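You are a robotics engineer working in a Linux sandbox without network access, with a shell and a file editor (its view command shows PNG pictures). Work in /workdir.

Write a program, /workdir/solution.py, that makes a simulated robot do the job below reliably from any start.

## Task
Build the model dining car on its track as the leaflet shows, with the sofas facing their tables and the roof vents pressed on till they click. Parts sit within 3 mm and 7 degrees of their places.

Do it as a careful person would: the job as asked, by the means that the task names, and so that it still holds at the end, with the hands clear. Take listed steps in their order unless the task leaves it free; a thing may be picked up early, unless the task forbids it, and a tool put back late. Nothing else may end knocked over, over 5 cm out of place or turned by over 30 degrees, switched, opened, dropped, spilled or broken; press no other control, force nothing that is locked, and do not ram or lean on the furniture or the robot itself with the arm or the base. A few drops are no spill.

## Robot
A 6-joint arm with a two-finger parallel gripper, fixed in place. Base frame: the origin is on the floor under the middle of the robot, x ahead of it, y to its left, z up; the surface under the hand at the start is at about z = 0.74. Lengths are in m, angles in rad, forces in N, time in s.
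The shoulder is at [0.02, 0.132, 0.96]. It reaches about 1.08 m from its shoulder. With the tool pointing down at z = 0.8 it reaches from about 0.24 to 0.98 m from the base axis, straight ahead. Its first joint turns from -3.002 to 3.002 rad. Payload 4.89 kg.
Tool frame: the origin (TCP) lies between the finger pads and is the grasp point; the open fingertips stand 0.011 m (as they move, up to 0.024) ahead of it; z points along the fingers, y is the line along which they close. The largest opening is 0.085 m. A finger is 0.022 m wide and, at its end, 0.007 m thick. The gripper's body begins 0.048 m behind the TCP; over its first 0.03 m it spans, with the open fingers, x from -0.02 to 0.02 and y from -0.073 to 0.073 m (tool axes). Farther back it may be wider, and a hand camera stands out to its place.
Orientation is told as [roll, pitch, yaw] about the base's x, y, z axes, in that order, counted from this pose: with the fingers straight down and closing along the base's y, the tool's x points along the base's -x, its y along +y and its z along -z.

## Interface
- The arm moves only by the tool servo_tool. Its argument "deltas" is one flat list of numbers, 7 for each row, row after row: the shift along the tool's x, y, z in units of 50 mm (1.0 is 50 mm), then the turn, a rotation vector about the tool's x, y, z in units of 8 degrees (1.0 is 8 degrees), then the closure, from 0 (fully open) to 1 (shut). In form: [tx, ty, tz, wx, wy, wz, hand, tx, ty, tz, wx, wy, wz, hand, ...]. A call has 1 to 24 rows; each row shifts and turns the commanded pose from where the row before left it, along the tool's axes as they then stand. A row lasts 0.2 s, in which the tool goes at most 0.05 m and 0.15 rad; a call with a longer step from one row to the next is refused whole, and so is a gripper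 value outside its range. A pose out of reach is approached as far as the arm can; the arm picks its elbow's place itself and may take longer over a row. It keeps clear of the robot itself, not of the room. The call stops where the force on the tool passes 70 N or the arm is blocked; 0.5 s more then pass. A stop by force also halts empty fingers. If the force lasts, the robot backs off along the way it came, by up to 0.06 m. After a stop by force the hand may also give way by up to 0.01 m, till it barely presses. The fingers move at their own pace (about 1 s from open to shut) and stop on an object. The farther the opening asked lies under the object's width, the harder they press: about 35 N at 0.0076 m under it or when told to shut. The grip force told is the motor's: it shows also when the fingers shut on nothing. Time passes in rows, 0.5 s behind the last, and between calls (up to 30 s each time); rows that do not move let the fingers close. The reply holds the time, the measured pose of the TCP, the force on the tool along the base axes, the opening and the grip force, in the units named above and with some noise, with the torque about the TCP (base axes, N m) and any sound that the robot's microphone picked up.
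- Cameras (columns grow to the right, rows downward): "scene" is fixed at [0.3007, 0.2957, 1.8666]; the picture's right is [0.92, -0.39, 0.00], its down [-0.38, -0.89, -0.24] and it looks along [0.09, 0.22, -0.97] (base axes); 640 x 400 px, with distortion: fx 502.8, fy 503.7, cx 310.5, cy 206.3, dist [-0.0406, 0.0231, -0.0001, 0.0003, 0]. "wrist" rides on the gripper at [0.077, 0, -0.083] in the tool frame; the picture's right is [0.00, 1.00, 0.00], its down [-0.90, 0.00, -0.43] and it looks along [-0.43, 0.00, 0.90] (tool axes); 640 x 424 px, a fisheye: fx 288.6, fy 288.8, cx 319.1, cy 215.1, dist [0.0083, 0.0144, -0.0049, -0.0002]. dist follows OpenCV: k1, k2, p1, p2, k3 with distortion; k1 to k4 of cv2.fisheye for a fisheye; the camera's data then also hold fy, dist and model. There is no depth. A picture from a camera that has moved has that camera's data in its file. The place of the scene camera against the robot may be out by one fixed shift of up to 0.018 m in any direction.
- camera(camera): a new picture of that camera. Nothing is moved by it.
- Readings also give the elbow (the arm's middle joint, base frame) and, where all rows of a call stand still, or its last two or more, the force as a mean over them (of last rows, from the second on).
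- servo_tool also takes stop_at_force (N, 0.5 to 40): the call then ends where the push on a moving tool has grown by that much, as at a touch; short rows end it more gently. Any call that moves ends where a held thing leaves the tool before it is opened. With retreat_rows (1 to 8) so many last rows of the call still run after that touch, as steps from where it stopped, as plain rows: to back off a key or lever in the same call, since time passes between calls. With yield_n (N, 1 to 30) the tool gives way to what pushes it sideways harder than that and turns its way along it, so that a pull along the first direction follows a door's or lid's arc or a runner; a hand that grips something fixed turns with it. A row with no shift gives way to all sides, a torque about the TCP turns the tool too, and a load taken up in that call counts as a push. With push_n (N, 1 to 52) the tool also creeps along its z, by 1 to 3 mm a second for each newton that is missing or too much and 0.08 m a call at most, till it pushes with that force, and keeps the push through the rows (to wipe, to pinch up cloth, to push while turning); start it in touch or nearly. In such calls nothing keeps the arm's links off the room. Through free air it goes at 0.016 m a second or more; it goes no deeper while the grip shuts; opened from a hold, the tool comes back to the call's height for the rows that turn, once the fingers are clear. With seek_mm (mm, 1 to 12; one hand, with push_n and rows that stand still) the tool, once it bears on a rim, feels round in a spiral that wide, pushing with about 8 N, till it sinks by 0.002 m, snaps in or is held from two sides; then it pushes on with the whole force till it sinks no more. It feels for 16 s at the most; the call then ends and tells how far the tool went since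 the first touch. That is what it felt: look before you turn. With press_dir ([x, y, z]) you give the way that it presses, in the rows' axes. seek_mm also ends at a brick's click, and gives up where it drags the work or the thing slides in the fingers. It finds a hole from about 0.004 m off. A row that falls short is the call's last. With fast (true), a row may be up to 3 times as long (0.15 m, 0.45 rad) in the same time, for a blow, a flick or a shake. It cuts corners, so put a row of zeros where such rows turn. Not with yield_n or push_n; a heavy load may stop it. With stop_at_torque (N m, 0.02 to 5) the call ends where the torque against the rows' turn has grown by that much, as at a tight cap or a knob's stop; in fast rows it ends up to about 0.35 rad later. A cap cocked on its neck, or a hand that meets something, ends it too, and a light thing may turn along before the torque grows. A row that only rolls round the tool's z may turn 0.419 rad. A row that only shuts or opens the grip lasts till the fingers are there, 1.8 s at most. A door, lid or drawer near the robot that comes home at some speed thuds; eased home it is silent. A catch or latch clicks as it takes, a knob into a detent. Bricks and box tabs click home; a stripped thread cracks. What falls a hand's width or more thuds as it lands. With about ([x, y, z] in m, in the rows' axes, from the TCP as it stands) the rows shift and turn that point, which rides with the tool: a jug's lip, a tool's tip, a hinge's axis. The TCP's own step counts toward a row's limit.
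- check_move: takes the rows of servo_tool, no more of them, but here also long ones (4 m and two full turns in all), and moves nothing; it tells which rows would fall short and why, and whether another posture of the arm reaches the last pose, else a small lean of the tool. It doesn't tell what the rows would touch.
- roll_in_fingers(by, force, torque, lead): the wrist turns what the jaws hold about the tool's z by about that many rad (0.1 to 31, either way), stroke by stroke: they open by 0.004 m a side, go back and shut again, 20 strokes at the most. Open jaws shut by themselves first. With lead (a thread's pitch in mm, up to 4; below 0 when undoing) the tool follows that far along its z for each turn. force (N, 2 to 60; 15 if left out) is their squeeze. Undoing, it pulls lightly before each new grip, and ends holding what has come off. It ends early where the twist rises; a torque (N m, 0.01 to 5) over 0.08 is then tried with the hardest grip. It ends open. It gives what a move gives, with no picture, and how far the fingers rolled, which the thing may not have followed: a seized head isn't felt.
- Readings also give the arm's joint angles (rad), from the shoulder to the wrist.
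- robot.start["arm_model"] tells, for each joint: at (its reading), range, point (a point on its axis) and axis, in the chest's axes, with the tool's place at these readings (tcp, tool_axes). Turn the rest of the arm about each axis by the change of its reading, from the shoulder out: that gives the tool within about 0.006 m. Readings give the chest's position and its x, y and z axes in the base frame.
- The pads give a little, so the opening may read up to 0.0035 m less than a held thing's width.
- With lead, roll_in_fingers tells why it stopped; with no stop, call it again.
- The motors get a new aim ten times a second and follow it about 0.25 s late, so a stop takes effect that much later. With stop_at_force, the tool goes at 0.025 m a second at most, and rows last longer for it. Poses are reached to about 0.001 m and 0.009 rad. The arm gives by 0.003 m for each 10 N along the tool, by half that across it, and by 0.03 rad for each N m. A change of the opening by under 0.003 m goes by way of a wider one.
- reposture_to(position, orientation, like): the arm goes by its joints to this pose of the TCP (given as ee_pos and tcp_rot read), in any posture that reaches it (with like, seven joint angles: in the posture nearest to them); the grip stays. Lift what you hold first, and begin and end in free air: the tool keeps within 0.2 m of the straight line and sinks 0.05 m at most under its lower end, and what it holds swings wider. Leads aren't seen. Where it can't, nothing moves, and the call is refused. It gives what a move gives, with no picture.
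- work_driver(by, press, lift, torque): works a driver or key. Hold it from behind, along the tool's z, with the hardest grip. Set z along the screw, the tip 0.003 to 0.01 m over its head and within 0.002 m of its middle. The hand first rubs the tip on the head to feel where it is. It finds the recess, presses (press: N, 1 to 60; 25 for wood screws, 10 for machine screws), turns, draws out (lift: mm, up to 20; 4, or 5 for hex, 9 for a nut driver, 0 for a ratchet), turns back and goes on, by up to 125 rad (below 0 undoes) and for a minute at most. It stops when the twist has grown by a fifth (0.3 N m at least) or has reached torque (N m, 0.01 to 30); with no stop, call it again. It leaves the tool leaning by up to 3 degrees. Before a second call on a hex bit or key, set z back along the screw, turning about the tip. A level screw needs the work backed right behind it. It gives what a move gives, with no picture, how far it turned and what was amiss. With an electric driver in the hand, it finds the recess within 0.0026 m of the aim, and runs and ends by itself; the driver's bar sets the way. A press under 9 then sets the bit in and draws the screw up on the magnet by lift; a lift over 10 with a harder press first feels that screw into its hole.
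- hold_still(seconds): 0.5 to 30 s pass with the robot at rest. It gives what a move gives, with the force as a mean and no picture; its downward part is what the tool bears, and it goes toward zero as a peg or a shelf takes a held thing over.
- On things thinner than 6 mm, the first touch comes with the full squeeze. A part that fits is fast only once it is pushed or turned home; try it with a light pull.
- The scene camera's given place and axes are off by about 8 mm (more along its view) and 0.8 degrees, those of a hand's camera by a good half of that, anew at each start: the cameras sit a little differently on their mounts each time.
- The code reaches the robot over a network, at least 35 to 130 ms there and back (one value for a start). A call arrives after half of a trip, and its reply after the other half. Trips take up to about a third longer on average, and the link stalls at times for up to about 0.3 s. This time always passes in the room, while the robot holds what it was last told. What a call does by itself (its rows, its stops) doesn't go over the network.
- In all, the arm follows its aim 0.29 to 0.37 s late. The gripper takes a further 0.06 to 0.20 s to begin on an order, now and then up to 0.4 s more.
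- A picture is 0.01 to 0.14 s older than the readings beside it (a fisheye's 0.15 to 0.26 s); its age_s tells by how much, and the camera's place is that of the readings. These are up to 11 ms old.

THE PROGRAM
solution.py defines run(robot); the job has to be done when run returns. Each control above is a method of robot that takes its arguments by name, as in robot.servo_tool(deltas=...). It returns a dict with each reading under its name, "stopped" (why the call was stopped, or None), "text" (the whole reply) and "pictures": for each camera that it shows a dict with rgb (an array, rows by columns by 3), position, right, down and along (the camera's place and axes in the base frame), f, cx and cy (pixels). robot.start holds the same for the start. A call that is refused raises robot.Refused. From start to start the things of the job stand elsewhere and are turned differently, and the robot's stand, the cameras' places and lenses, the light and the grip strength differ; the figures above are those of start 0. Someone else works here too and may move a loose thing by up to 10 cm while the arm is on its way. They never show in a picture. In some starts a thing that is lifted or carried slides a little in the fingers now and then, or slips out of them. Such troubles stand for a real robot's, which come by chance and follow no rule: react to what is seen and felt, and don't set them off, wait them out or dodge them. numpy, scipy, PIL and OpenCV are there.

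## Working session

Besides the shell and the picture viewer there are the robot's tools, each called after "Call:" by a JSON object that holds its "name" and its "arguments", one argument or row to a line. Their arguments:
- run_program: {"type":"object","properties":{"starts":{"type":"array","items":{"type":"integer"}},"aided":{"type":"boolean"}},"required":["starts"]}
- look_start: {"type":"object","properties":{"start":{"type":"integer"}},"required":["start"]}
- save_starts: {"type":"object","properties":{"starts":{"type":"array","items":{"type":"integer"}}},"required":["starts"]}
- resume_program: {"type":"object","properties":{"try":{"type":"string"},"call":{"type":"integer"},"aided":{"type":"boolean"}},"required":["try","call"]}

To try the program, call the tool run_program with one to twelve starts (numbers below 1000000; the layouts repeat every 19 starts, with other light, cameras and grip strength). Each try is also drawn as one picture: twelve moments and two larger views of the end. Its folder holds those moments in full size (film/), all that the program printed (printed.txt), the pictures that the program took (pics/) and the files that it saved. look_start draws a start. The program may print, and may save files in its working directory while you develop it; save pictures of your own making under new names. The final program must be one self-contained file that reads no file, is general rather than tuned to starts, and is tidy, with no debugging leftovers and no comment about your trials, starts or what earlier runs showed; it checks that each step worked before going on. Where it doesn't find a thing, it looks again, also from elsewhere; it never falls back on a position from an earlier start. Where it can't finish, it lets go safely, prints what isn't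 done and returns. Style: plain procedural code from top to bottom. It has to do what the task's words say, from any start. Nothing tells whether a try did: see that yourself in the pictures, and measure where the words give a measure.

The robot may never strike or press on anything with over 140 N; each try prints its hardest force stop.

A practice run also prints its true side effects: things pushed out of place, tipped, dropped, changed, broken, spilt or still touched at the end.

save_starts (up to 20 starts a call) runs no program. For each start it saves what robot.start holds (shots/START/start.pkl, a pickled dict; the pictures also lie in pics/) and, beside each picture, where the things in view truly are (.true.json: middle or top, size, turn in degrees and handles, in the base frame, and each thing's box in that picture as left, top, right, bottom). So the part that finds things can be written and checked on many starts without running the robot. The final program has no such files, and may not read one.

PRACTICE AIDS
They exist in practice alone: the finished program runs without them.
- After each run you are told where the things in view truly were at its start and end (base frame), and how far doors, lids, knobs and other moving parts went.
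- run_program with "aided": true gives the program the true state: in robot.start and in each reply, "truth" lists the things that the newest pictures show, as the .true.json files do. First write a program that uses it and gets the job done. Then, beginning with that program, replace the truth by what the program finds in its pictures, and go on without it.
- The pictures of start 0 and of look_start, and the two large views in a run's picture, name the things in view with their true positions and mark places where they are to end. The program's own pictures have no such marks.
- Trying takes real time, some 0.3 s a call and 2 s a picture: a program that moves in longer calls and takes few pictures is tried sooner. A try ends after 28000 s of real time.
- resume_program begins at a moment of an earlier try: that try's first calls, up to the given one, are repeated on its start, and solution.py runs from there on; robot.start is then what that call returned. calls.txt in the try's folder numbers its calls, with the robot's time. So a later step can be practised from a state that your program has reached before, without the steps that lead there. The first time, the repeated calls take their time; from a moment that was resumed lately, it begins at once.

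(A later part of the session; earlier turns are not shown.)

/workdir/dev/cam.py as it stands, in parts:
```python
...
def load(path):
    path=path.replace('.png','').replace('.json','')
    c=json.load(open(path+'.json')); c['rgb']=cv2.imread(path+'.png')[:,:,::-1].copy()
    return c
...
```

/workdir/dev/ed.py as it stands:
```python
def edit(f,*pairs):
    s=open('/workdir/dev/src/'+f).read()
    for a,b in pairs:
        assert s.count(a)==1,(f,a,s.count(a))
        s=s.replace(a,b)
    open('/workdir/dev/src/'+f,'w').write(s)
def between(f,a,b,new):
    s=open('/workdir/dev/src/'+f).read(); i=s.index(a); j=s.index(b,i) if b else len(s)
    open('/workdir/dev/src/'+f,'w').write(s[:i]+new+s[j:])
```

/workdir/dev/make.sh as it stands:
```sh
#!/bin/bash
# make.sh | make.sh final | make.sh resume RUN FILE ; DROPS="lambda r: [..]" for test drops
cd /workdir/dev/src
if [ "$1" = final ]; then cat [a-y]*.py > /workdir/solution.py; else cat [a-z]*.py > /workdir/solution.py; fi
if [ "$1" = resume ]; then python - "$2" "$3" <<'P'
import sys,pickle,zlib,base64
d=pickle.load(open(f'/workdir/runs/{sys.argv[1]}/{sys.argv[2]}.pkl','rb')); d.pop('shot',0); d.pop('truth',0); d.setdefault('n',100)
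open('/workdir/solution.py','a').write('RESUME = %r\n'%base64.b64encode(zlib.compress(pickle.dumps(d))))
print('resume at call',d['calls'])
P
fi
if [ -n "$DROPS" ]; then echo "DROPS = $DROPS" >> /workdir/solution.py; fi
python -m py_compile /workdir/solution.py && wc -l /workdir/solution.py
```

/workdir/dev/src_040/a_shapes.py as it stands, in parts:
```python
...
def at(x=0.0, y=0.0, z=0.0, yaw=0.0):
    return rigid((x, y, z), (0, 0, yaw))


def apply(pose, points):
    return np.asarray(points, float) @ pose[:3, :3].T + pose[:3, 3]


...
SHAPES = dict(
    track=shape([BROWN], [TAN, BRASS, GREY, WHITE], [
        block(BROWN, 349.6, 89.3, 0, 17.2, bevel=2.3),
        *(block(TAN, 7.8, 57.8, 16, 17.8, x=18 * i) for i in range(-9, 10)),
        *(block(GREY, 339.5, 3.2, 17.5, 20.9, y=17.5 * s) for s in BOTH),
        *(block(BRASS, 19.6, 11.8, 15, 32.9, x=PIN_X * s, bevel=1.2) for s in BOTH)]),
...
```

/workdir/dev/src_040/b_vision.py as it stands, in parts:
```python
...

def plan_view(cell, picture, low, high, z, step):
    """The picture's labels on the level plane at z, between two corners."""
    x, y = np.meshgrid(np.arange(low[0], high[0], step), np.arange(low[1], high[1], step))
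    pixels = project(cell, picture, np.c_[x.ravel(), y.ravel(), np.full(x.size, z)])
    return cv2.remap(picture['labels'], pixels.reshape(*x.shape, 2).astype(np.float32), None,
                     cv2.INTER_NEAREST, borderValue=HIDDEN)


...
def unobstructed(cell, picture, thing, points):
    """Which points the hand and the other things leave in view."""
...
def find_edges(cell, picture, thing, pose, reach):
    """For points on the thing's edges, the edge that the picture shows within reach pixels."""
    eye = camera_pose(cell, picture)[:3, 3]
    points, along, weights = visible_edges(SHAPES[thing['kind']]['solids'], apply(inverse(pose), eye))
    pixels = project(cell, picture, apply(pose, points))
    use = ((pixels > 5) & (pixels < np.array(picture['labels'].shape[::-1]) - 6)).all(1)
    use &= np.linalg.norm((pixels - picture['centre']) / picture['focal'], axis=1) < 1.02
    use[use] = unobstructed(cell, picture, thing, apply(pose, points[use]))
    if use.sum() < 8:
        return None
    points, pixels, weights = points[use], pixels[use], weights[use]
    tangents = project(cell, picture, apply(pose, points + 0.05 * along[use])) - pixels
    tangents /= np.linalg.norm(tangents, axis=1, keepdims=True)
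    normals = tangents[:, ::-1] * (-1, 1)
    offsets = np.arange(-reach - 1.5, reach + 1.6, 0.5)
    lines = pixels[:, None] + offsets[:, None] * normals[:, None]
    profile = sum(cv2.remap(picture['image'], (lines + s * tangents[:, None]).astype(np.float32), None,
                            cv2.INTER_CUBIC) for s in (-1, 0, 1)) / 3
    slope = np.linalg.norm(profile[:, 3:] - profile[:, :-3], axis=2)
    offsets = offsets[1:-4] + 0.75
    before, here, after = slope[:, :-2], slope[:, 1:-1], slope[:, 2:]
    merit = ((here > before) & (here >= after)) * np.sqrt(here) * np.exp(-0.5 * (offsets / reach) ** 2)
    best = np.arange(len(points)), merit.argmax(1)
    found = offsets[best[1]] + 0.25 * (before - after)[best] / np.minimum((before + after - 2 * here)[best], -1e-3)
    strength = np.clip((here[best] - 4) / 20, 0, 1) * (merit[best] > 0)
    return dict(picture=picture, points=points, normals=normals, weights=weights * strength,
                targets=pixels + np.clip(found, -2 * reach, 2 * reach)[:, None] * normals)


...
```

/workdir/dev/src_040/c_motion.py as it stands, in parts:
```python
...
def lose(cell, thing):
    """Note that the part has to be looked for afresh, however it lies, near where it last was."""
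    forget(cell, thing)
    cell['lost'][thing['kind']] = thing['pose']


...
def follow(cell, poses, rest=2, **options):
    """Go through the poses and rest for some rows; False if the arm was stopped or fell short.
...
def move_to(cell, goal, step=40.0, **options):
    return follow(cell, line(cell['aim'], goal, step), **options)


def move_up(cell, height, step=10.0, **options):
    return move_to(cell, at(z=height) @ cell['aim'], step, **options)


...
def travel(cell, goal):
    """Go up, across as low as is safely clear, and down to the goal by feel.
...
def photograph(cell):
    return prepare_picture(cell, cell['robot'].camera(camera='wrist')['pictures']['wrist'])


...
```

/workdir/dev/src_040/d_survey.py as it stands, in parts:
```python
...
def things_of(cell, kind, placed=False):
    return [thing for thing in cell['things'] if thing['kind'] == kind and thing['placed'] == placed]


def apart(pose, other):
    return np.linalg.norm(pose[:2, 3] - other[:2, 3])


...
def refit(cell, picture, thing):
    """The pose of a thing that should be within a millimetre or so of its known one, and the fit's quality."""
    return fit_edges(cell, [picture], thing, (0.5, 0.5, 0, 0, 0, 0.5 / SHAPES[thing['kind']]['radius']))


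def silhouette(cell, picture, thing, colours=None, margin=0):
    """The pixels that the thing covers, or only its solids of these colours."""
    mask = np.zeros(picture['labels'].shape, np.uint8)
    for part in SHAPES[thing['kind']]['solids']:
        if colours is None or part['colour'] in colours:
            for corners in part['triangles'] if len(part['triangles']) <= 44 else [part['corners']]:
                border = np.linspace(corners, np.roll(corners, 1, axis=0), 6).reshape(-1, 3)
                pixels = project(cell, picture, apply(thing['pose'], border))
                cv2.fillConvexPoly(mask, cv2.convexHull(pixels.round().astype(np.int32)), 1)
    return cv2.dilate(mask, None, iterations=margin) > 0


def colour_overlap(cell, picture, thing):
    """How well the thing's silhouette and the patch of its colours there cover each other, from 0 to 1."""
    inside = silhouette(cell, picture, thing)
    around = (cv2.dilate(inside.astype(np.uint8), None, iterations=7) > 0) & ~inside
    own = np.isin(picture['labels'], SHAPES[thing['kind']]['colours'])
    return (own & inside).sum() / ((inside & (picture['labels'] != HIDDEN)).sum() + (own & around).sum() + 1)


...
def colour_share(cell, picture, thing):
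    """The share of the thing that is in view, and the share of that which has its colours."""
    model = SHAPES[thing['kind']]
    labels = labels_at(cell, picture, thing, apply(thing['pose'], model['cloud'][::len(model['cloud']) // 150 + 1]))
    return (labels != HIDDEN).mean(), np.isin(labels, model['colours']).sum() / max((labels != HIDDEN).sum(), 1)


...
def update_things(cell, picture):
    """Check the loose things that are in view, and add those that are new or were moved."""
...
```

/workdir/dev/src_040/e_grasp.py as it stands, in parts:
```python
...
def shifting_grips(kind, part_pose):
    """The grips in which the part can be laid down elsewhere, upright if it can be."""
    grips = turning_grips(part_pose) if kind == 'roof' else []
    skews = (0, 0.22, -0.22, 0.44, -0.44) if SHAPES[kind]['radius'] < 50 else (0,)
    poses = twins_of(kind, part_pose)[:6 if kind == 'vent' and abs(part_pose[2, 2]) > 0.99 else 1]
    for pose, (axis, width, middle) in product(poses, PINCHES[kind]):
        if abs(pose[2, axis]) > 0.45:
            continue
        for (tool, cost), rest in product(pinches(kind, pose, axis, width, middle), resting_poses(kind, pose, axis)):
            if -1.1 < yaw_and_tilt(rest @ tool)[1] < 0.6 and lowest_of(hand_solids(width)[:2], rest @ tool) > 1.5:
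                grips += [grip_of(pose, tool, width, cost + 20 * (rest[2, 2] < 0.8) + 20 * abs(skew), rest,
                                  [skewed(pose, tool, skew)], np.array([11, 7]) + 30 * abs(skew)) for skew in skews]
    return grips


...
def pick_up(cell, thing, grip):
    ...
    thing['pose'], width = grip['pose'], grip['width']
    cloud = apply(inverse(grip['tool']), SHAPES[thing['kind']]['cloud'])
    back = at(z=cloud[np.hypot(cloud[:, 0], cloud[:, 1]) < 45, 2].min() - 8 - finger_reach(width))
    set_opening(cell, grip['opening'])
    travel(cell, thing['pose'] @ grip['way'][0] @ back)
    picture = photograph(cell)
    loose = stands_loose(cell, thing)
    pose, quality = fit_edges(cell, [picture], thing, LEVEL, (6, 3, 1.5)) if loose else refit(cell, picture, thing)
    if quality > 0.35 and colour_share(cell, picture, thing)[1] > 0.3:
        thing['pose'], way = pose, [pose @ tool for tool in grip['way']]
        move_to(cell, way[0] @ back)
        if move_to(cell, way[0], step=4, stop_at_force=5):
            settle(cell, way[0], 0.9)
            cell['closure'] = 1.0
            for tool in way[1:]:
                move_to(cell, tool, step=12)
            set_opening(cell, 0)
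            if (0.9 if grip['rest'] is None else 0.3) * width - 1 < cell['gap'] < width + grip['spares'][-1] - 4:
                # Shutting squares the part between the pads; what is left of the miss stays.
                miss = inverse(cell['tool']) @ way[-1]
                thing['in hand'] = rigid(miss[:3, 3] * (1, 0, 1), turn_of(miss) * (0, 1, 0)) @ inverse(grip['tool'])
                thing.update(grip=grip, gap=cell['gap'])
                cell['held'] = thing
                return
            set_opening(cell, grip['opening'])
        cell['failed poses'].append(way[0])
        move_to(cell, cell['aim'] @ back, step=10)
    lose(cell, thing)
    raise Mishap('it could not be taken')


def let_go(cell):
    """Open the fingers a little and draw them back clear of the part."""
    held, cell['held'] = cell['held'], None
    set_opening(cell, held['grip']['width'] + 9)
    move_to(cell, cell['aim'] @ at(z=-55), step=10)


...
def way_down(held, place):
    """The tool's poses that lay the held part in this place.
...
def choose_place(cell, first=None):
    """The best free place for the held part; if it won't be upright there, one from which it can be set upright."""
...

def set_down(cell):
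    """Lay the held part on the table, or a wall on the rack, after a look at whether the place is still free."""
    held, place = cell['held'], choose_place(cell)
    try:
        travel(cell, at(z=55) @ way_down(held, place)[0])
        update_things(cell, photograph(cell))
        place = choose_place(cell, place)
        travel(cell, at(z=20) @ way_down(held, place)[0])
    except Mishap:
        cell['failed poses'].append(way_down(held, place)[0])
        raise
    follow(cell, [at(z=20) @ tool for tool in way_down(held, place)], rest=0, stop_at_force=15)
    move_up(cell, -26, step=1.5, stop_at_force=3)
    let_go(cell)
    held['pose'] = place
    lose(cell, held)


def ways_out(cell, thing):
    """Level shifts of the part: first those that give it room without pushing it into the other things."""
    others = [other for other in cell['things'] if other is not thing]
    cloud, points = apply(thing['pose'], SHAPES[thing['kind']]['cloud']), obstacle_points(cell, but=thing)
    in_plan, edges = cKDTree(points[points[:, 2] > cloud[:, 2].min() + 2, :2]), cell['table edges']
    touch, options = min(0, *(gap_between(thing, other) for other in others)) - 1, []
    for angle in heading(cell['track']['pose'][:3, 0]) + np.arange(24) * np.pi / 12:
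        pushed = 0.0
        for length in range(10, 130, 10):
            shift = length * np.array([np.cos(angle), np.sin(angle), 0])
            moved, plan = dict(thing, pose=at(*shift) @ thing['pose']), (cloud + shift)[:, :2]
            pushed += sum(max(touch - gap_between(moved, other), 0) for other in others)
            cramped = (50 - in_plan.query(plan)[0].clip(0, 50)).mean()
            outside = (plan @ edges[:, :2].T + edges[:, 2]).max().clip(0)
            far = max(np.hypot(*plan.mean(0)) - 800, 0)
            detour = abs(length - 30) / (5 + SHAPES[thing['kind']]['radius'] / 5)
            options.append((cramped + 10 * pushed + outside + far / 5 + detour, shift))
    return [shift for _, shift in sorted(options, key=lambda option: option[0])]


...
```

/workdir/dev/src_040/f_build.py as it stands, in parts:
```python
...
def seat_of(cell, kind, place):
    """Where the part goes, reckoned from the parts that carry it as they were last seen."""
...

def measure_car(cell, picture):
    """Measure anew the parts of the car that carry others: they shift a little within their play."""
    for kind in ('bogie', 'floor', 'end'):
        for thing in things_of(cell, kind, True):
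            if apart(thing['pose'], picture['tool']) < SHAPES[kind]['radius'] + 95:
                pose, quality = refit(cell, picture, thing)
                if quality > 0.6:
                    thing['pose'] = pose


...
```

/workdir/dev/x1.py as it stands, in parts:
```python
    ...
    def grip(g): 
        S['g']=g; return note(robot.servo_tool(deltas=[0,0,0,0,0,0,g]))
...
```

```bash
cd /workdir; cat > /tmp/k4.py <<'E'
import pickle,numpy as np,collections
np.set_printoptions(precision=2,suppress=True,linewidth=200)
R=pickle.load(open('/tmp/k3.pkl','rb'))
G=collections.defaultdict(list)
for r in R:
    if r['run']=='040_start123' and r['n']>51: continue
    inside=r['x']*r['cam']<-20
    G[(r['kind'],str(r['held']),int(round(abs(r['x'])/25)),inside)].append(r)
for k in sorted(G):
    g=G[k]; s=''
    for m in (0,4):
        d=np.array([r[m][1][:2] for r in g]); q=np.array([r[m][0] for r in g]); sg=np.array([r[m][2][0] for r in g])
        s+=' | q %.2f/%.2f dx rms %.2f max %.2f dy %.2f sx %.2f/%.2f'%(np.median(q),q.min(),np.sqrt((d[:,0]**2).mean()),abs(d[:,0]).max(),np.sqrt((d[:,1]**2).mean()),np.median(sg),sg.max())
    print('%-5s %-7s %d %d'%k,'%3d'%len(g),s)
for r in R:
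    if r['run']=='040_start123' and 49<r['n']<58: print(r['n'],r['prev'][0],r[0],r[4])
p=np.array([r['prev'] for r in R if r['kind']=='floor' and r['run']!='040_start123']); print(abs(p).max(0),p.std(0))
p=np.array([r['prev'] for r in R if r['kind']=='end' and r['run']!='040_start123']); print(abs(p).max(0),p.std(0))
E
python /tmp/k4.py
```

```text
end   None    1 0   1  | q 0.76/0.76 dx rms 0.22 max 0.22 dy 0.78 sx 0.09/0.09 | q 0.76/0.76 dx rms 0.22 max 0.22 dy 0.78 sx 0.09/0.09
end   None    5 1  77  | q 0.81/0.67 dx rms 0.31 max 1.34 dy 0.37 sx 0.08/0.11 | q 0.81/0.67 dx rms 0.31 max 1.34 dy 0.37 sx 0.08/0.11
end   None    6 1  93  | q 0.80/0.69 dx rms 0.29 max 1.47 dy 0.39 sx 0.08/0.10 | q 0.80/0.69 dx rms 0.29 max 1.47 dy 0.39 sx 0.08/0.10
end   vent    5 0  19  | q 0.64/0.45 dx rms 0.35 max 0.86 dy 0.24 sx 0.13/0.17 | q 0.64/0.45 dx rms 0.35 max 0.86 dy 0.24 sx 0.13/0.17
end   vent    6 0  25  | q 0.64/0.41 dx rms 0.36 max 0.92 dy 0.29 sx 0.13/0.25 | q 0.64/0.41 dx rms 0.36 max 0.92 dy 0.29 sx 0.13/0.25
end   wall    1 0   1  | q 0.66/0.66 dx rms 0.06 max 0.06 dy 0.04 sx 0.11/0.11 | q 0.70/0.70 dx rms 0.07 max 0.07 dy 0.09 sx 0.11/0.11
floor None    0 0  82  | q 0.96/0.00 dx rms 0.12 max 0.70 dy 0.23 sx 0.45/9.00 | q 0.96/0.00 dx rms 0.12 max 0.70 dy 0.23 sx 0.45/9.00
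floor None    1 0   1  | q 0.91/0.91 dx rms 0.18 max 0.18 dy 0.31 sx 0.28/0.28 | q 0.91/0.91 dx rms 0.18 max 0.18 dy 0.31 sx 0.28/0.28
floor None    2 0  40  | q 0.98/0.93 dx rms 0.32 max 1.14 dy 0.26 sx 0.06/0.07 | q 0.98/0.93 dx rms 0.32 max 1.14 dy 0.26 sx 0.06/0.07
floor None    2 1   3  | q 0.99/0.99 dx rms 0.25 max 0.35 dy 0.17 sx 0.17/0.17 | q 0.99/0.99 dx rms 0.25 max 0.35 dy 0.17 sx 0.17/0.17
floor None    3 0  45  | q 0.95/0.87 dx rms 0.28 max 0.68 dy 0.21 sx 0.06/0.07 | q 0.95/0.87 dx rms 0.28 max 0.68 dy 0.21 sx 0.06/0.07
floor None    4 0  31  | q 0.91/0.86 dx rms 0.23 max 0.79 dy 0.22 sx 0.09/0.11 | q 0.91/0.86 dx rms 0.23 max 0.79 dy 0.22 sx 0.09/0.11
floor None    4 1  10  | q 0.99/0.97 dx rms 0.54 max 1.16 dy 0.18 sx 0.14/0.19 | q 0.99/0.97 dx rms 0.54 max 1.16 dy 0.18 sx 0.14/0.19
floor None    5 0  19  | q 0.92/0.85 dx rms 0.38 max 0.82 dy 0.17 sx 0.18/0.33 | q 0.92/0.85 dx rms 0.38 max 0.82 dy 0.17 sx 0.18/0.33
floor None    5 1  79  | q 0.88/0.60 dx rms 0.15 max 0.32 dy 0.29 sx 0.35/0.58 | q 0.88/0.60 dx rms 0.15 max 0.32 dy 0.29 sx 0.35/0.58
floor None    6 0  16  | q 0.91/0.85 dx rms 0.38 max 0.90 dy 0.28 sx 0.18/0.25 | q 0.91/0.85 dx rms 0.38 max 0.90 dy 0.28 sx 0.18/0.25
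floor None    6 1  96  | q 0.84/0.53 dx rms 0.16 max 0.33 dy 0.25 sx 0.36/0.62 | q 0.84/0.53 dx rms 0.16 max 0.33 dy 0.25 sx 0.36/0.62
floor counter 0 0  25  | q 0.96/0.92 dx rms 0.62 max 1.22 dy 0.49 sx 0.06/0.07 | q 0.96/0.92 dx rms 0.62 max 1.23 dy 0.49 sx 0.06/0.07
floor end     5 0  22  | q 0.93/0.78 dx rms 0.16 max 0.36 dy 0.34 sx 0.16/0.20 | q 0.93/0.79 dx rms 0.16 max 0.36 dy 0.34 sx 0.16/0.20
floor end     5 1   2  | q 0.92/0.90 dx rms 0.06 max 0.08 dy 0.07 sx 0.19/0.19 | q 0.93/0.91 dx rms 0.07 max 0.08 dy 0.07 sx 0.19/0.19
floor end     6 0  20  | q 0.93/0.86 dx rms 0.23 max 0.55 dy 0.34 sx 0.15/0.18 | q 0.94/0.87 dx rms 0.23 max 0.55 dy 0.34 sx 0.15/0.18
floor end     6 1   4  | q 0.94/0.89 dx rms 0.27 max 0.34 dy 0.30 sx 0.16/0.19 | q 0.94/0.90 dx rms 0.27 max 0.34 dy 0.30 sx 0.16/0.19
floor roof    0 0  23  | q 0.00/0.00 dx rms 0.00 max 0.00 dy 0.00 sx 9.00/9.00 | q 0.00/0.00 dx rms 0.00 max 0.00 dy 0.00 sx 9.00/9.00
floor sofa    2 0  44  | q 0.95/0.87 dx rms 0.34 max 0.71 dy 0.19 sx 0.05/0.05 | q 0.94/0.88 dx rms 0.34 max 0.71 dy 0.19 sx 0.05/0.05
floor sofa    2 1   3  | q 0.92/0.90 dx rms 0.10 max 0.17 dy 0.35 sx 0.20/0.23 | q 0.92/0.91 dx rms 0.10 max 0.16 dy 0.35 sx 0.20/0.23
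floor sofa    4 0  32  | q 0.87/0.82 dx rms 0.19 max 0.47 dy 0.19 sx 0.06/0.07 | q 0.91/0.86 dx rms 0.19 max 0.49 dy 0.19 sx 0.06/0.08
floor sofa    4 1  13  | q 0.97/0.84 dx rms 0.43 max 1.24 dy 0.33 sx 1.76/2.36 | q 0.98/0.85 dx rms 0.07 max 0.14 dy 0.33 sx 2.05/2.84
floor table   3 0  58  | q 0.92/0.81 dx rms 0.22 max 0.51 dy 0.23 sx 0.05/0.06 | q 0.92/0.81 dx rms 0.22 max 0.51 dy 0.23 sx 0.05/0.06
floor vent    5 0  19  | q 0.82/0.64 dx rms 0.24 max 0.56 dy 0.14 sx 0.23/0.50 | q 0.83/0.65 dx rms 0.24 max 0.56 dy 0.12 sx 0.23/0.46
floor vent    6 0  25  | q 0.80/0.48 dx rms 0.26 max 0.60 dy 0.16 sx 0.24/0.50 | q 0.80/0.54 dx rms 0.26 max 0.62 dy 0.13 sx 0.25/0.52
floor wall    0 0  46  | q 0.98/0.42 dx rms 0.09 max 0.21 dy 0.17 sx 0.49/1.92 | q 0.97/0.16 dx rms 0.09 max 0.21 dy 0.16 sx 0.49/2.03
floor wall    1 0   1  | q 0.83/0.83 dx rms 0.12 max 0.12 dy 0.08 sx 0.30/0.30 | q 0.83/0.83 dx rms 0.12 max 0.12 dy 0.08 sx 0.30/0.30
50 -0.6323194974768085 (np.float64(0.9265329823424961), array([-1.24,  0.19,  0.  , -0.  ,  0.  ,  0.48]), array([0.26, 0.06, 0.  ])) (np.float64(0.9571421778024133), array([ 0.14,  0.19, -0.  , -0.  , -0.  ,  0.32]), array([2.05, 0.06, 0.  ]))
51 -1.874601203105095 (np.float64(0.9103207060367249), array([-0.91,  0.1 ,  0.  , -0.  ,  0.  ,  0.49]), array([0.2 , 0.06, 0.  ])) (np.float64(0.927970200749149), array([ 0.14,  0.11, -0.  , -0.  , -0.  ,  0.19]), array([1.95, 0.06, 0.  ]))
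52 -2.784102804375181 (np.float64(0.9121578207578712), array([-0.35, -0.22,  0.  , -0.  ,  0.  ,  0.72]), array([0.19, 0.06, 0.  ])) (np.float64(0.9346837356184305), array([ 0.17, -0.22,  0.  , -0.  , -0.  ,  0.62]), array([1.92, 0.07, 0.  ]))
53 -3.1365692844999287 (np.float64(0.9431010352065392), array([-0.64,  0.02,  0.  , -0.  ,  0.  , -0.09]), array([0.18, 0.06, 0.  ])) (np.float64(0.9407116521701768), array([ 0.17,  0.03, -0.  , -0.  , -0.  , -0.34]), array([2.06, 0.06, 0.  ]))
54 -3.7721136534104613 (np.float64(0.9135073758302394), array([ 0.09, -0.02,  0.  , -0.  , -0.  , -0.33]), array([0.2 , 0.06, 0.  ])) (np.float64(0.9226035945220954), array([ 0.17, -0.01, -0.  , -0.  , -0.  , -0.45]), array([2.22, 0.06, 0.  ]))
55 -3.6774830706585284 (np.float64(0.940476555377245), array([-0.47,  0.14, -0.  , -0.  ,  0.  ,  0.  ]), array([0.2 , 0.06, 0.  ])) (np.float64(0.9691134428800042), array([ 0.16,  0.14, -0.  , -0.  , -0.  , -0.2 ]), array([2.35, 0.06, 0.  ]))
56 -4.15086742410595 (np.float64(0.9360650524205805), array([-1.07, -0.08, -0.  , -0.  ,  0.  ,  0.35]), array([0.2 , 0.06, 0.  ])) (np.float64(0.9422329942720213), array([ 0.15, -0.07,  0.  , -0.  , -0.  ,  0.14]), array([2.03, 0.06, 0.  ]))
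57 -5.216529156346616 (np.float64(0.8701344796947676), array([-0.73,  0.07, -0.  , -0.  ,  0.  ,  0.29]), array([0.24, 0.06, 0.  ])) (np.float64(0.9245174735673328), array([ 0.18,  0.07,  0.  , -0.  , -0.  ,  0.23]), array([2.3 , 0.06, 0.  ]))
[   1.51    1.44    0.      0.      0.   3141.59] [   0.58    0.62    0.      0.      0.   1708.87]
[ 276.6     2.12    0.      0.      0.   3141.5 ] [ 121.28    0.98    0.      0.      0.   1610.72]
```

```bash
cd /workdir; cat > /tmp/e1.py <<'E'
exec(open('/workdir/dev/ed.py').read())
s=open('/workdir/dev/src/d_survey.py').read()
i=s.index('def silhouette('); j=s.index('def colour_overlap(')
sil=s[i:j]
open('/workdir/dev/src/d_survey.py','w').write(s[:i]+s[j:])
edit('b_vision.py',
("def plan_view(", sil+"def plan_view("),
('''    """For points on the thing's edges, the edge that the picture shows within reach pixels."""
''','''    """For points on the thing's edges, the edge that the picture shows within reach pixels.

    Points right beside a part in hand are left out: its outline would be taken for theirs.
    """
'''),
('''    use[use] = unobstructed(cell, picture, thing, apply(pose, points[use]))
''','''    use[use] = unobstructed(cell, picture, thing, apply(pose, points[use]))
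    if cell['held'] and cell['held'] is not thing:
        columns, rows = pixels[use].round().astype(int).T
        use[use] = ~silhouette(cell, picture, cell['held'], margin=4)[rows, columns]
'''))
edit('f_build.py',
('''def measure_car(cell, picture):
    """Measure anew the parts of the car that carry others: they shift a little within their play."""
    for kind in ('bogie', 'floor', 'end'):
        for thing in things_of(cell, kind, True):
            if apart(thing['pose'], picture['tool']) < SHAPES[kind]['radius'] + 95:
                pose, quality = refit(cell, picture, thing)
                if quality > 0.6:
                    thing['pose'] = pose
''','''def measure_placed(cell, picture, thing):
    """Fit a part of the car where it was last seen, else in the middle of its seat; else leave it as it was."""
    last_seen = thing['pose']
    for pose in (last_seen, seat_of(cell, *thing['step'])):
        thing['pose'] = pose
        thing['pose'], quality = refit(cell, picture, thing)
        if quality > 0.6:
            return
    thing['pose'] = last_seen


def measure_car(cell, picture):
    """Measure anew the parts of the car that carry others: they shift a little within their play."""
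    for kind in ('bogie', 'floor', 'end'):
        for thing in things_of(cell, kind, True):
            if apart(thing['pose'], picture['tool']) < SHAPES[kind]['radius'] + 95:
                measure_placed(cell, picture, thing)
'''))
edit('e_grasp.py',
('''    skews = (0, 0.22, -0.22, 0.44, -0.44) if SHAPES[kind]['radius'] < 50 else (0,)
''',''),
('''            continue
        for (tool, cost), rest in''','''            continue
        skews = (0, 0.22, -0.22, 0.44, -0.44)[:1 if SHAPES[kind]['radius'] > 50 else 3 if width > 50 else 5]
        for (tool, cost), rest in'''),
('''    if quality > 0.35 and colour_share(cell, picture, thing)[1] > 0.3:
''','''    if quality > (0.35 if colour_share(cell, picture, thing)[1] > 0.3 else 0.6):
'''),
('''            if (0.9 if grip['rest'] is None else 0.3) * width - 1 < cell['gap'] < width + grip['spares'][-1] - 4:
''','''            narrowest = 0.9 * width if grip['rest'] is None else max(0.3 * width, width - 16)
            if narrowest - 1 < cell['gap'] < width + grip['spares'][-1] - 4:
'''),
('''        cell['failed poses'].append(way[0])
        move_to(cell, cell['aim'] @ back, step=10)
''','''        move_to(cell, cell['aim'] @ back, step=10)
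    cell['failed poses'].append(thing['pose'] @ grip['way'][0])
'''),
('''        travel(cell, at(z=20) @ way_down(held, place)[0])
''','''        travel(cell, at(z=55) @ way_down(held, place)[0])
'''),
('''    follow(cell, [at(z=20) @ tool for tool in way_down(held, place)], rest=0, stop_at_force=15)
    move_up(cell, -26, step=1.5, stop_at_force=3)
''','''    if move_up(cell, -35, step=4, stop_at_force=6):
        follow(cell, [at(z=20) @ tool for tool in way_down(held, place)], rest=0, stop_at_force=15)
        move_up(cell, -26, step=1.5, stop_at_force=3)
'''))
E
python /tmp/e1.py; grep -h "SHIFT" -A3 runs/03[1-9]*/log.txt runs/040*/log.txt | grep "SHIFT\|pick p" | python -c "
import sys,re,collections
w=None;C=collections.Counter()
for l in sys.stdin:
    m=re.search(r\"SHIFT', \[.*?\], ([\d.]+),\",l)
    if m: w=float(m[1]); continue
    m=re.search(r'gap ([\d.]+)',l)
    if m and w: C[(w,round(float(m[1])))]+=1; w=None
print(sorted(C.items()))"
```

```text
[((6.0, 6), 4), ((17.0, 16), 6), ((17.0, 17), 16), ((18.0, 18), 8), ((22.0, 22), 9), ((24.0, 10), 1), ((24.0, 23), 1), ((24.0, 24), 5), ((29.0, 18), 1), ((29.0, 28), 2), ((29.0, 29), 12), ((36.0, 36), 47), ((36.0, 37), 1), ((36.0, 38), 3), ((46.0, 46), 5), ((50.0, 50), 1), ((58.0, 54), 1), ((58.0, 58), 33), ((66.0, 44), 1), ((66.0, 66), 4)]
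```

```bash
cd /workdir; cat > /tmp/e2.py <<'E'
exec(open('/workdir/dev/ed.py').read())
between('e_grasp.py','def set_down(','def ways_out(','''def set_down(cell):
    """Lay the held part on the table, or a wall on the rack, after a look at whether the place is still free.

    If it touches too early, it may hang lower than reckoned: at the next place, it is let down by feel from higher up.
    """
    held, place = cell['held'], choose_place(cell)
    try:
        travel(cell, at(z=55) @ way_down(held, place)[0])
        update_things(cell, photograph(cell))
        place = choose_place(cell, place)
        travel(cell, at(z=held['hover']) @ way_down(held, place)[0])
    except Mishap:
        cell['failed poses'].append(way_down(held, place)[0])
        held['hover'] = min(held['hover'] + 10, 50)
        raise
    follow(cell, [at(z=held['hover']) @ tool for tool in way_down(held, place)], rest=0, stop_at_force=15)
    move_up(cell, -held['hover'] - 6, step=1.5, stop_at_force=3)
    let_go(cell)
    held['pose'] = place
    lose(cell, held)


''')
edit('e_grasp.py',("thing.update(grip=grip, gap=cell['gap'])","thing.update(grip=grip, gap=cell['gap'], hover=20)"))
E
python /tmp/e2.py; unset DROPS; dev/make.sh final; python /tmp/unused.py; export DROPS='lambda r: r.choice(17,3,replace=False).tolist()'; dev/make.sh
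```

```text
1881 /workdir/solution.py
unused def run
[]
2019 /workdir/solution.py
```

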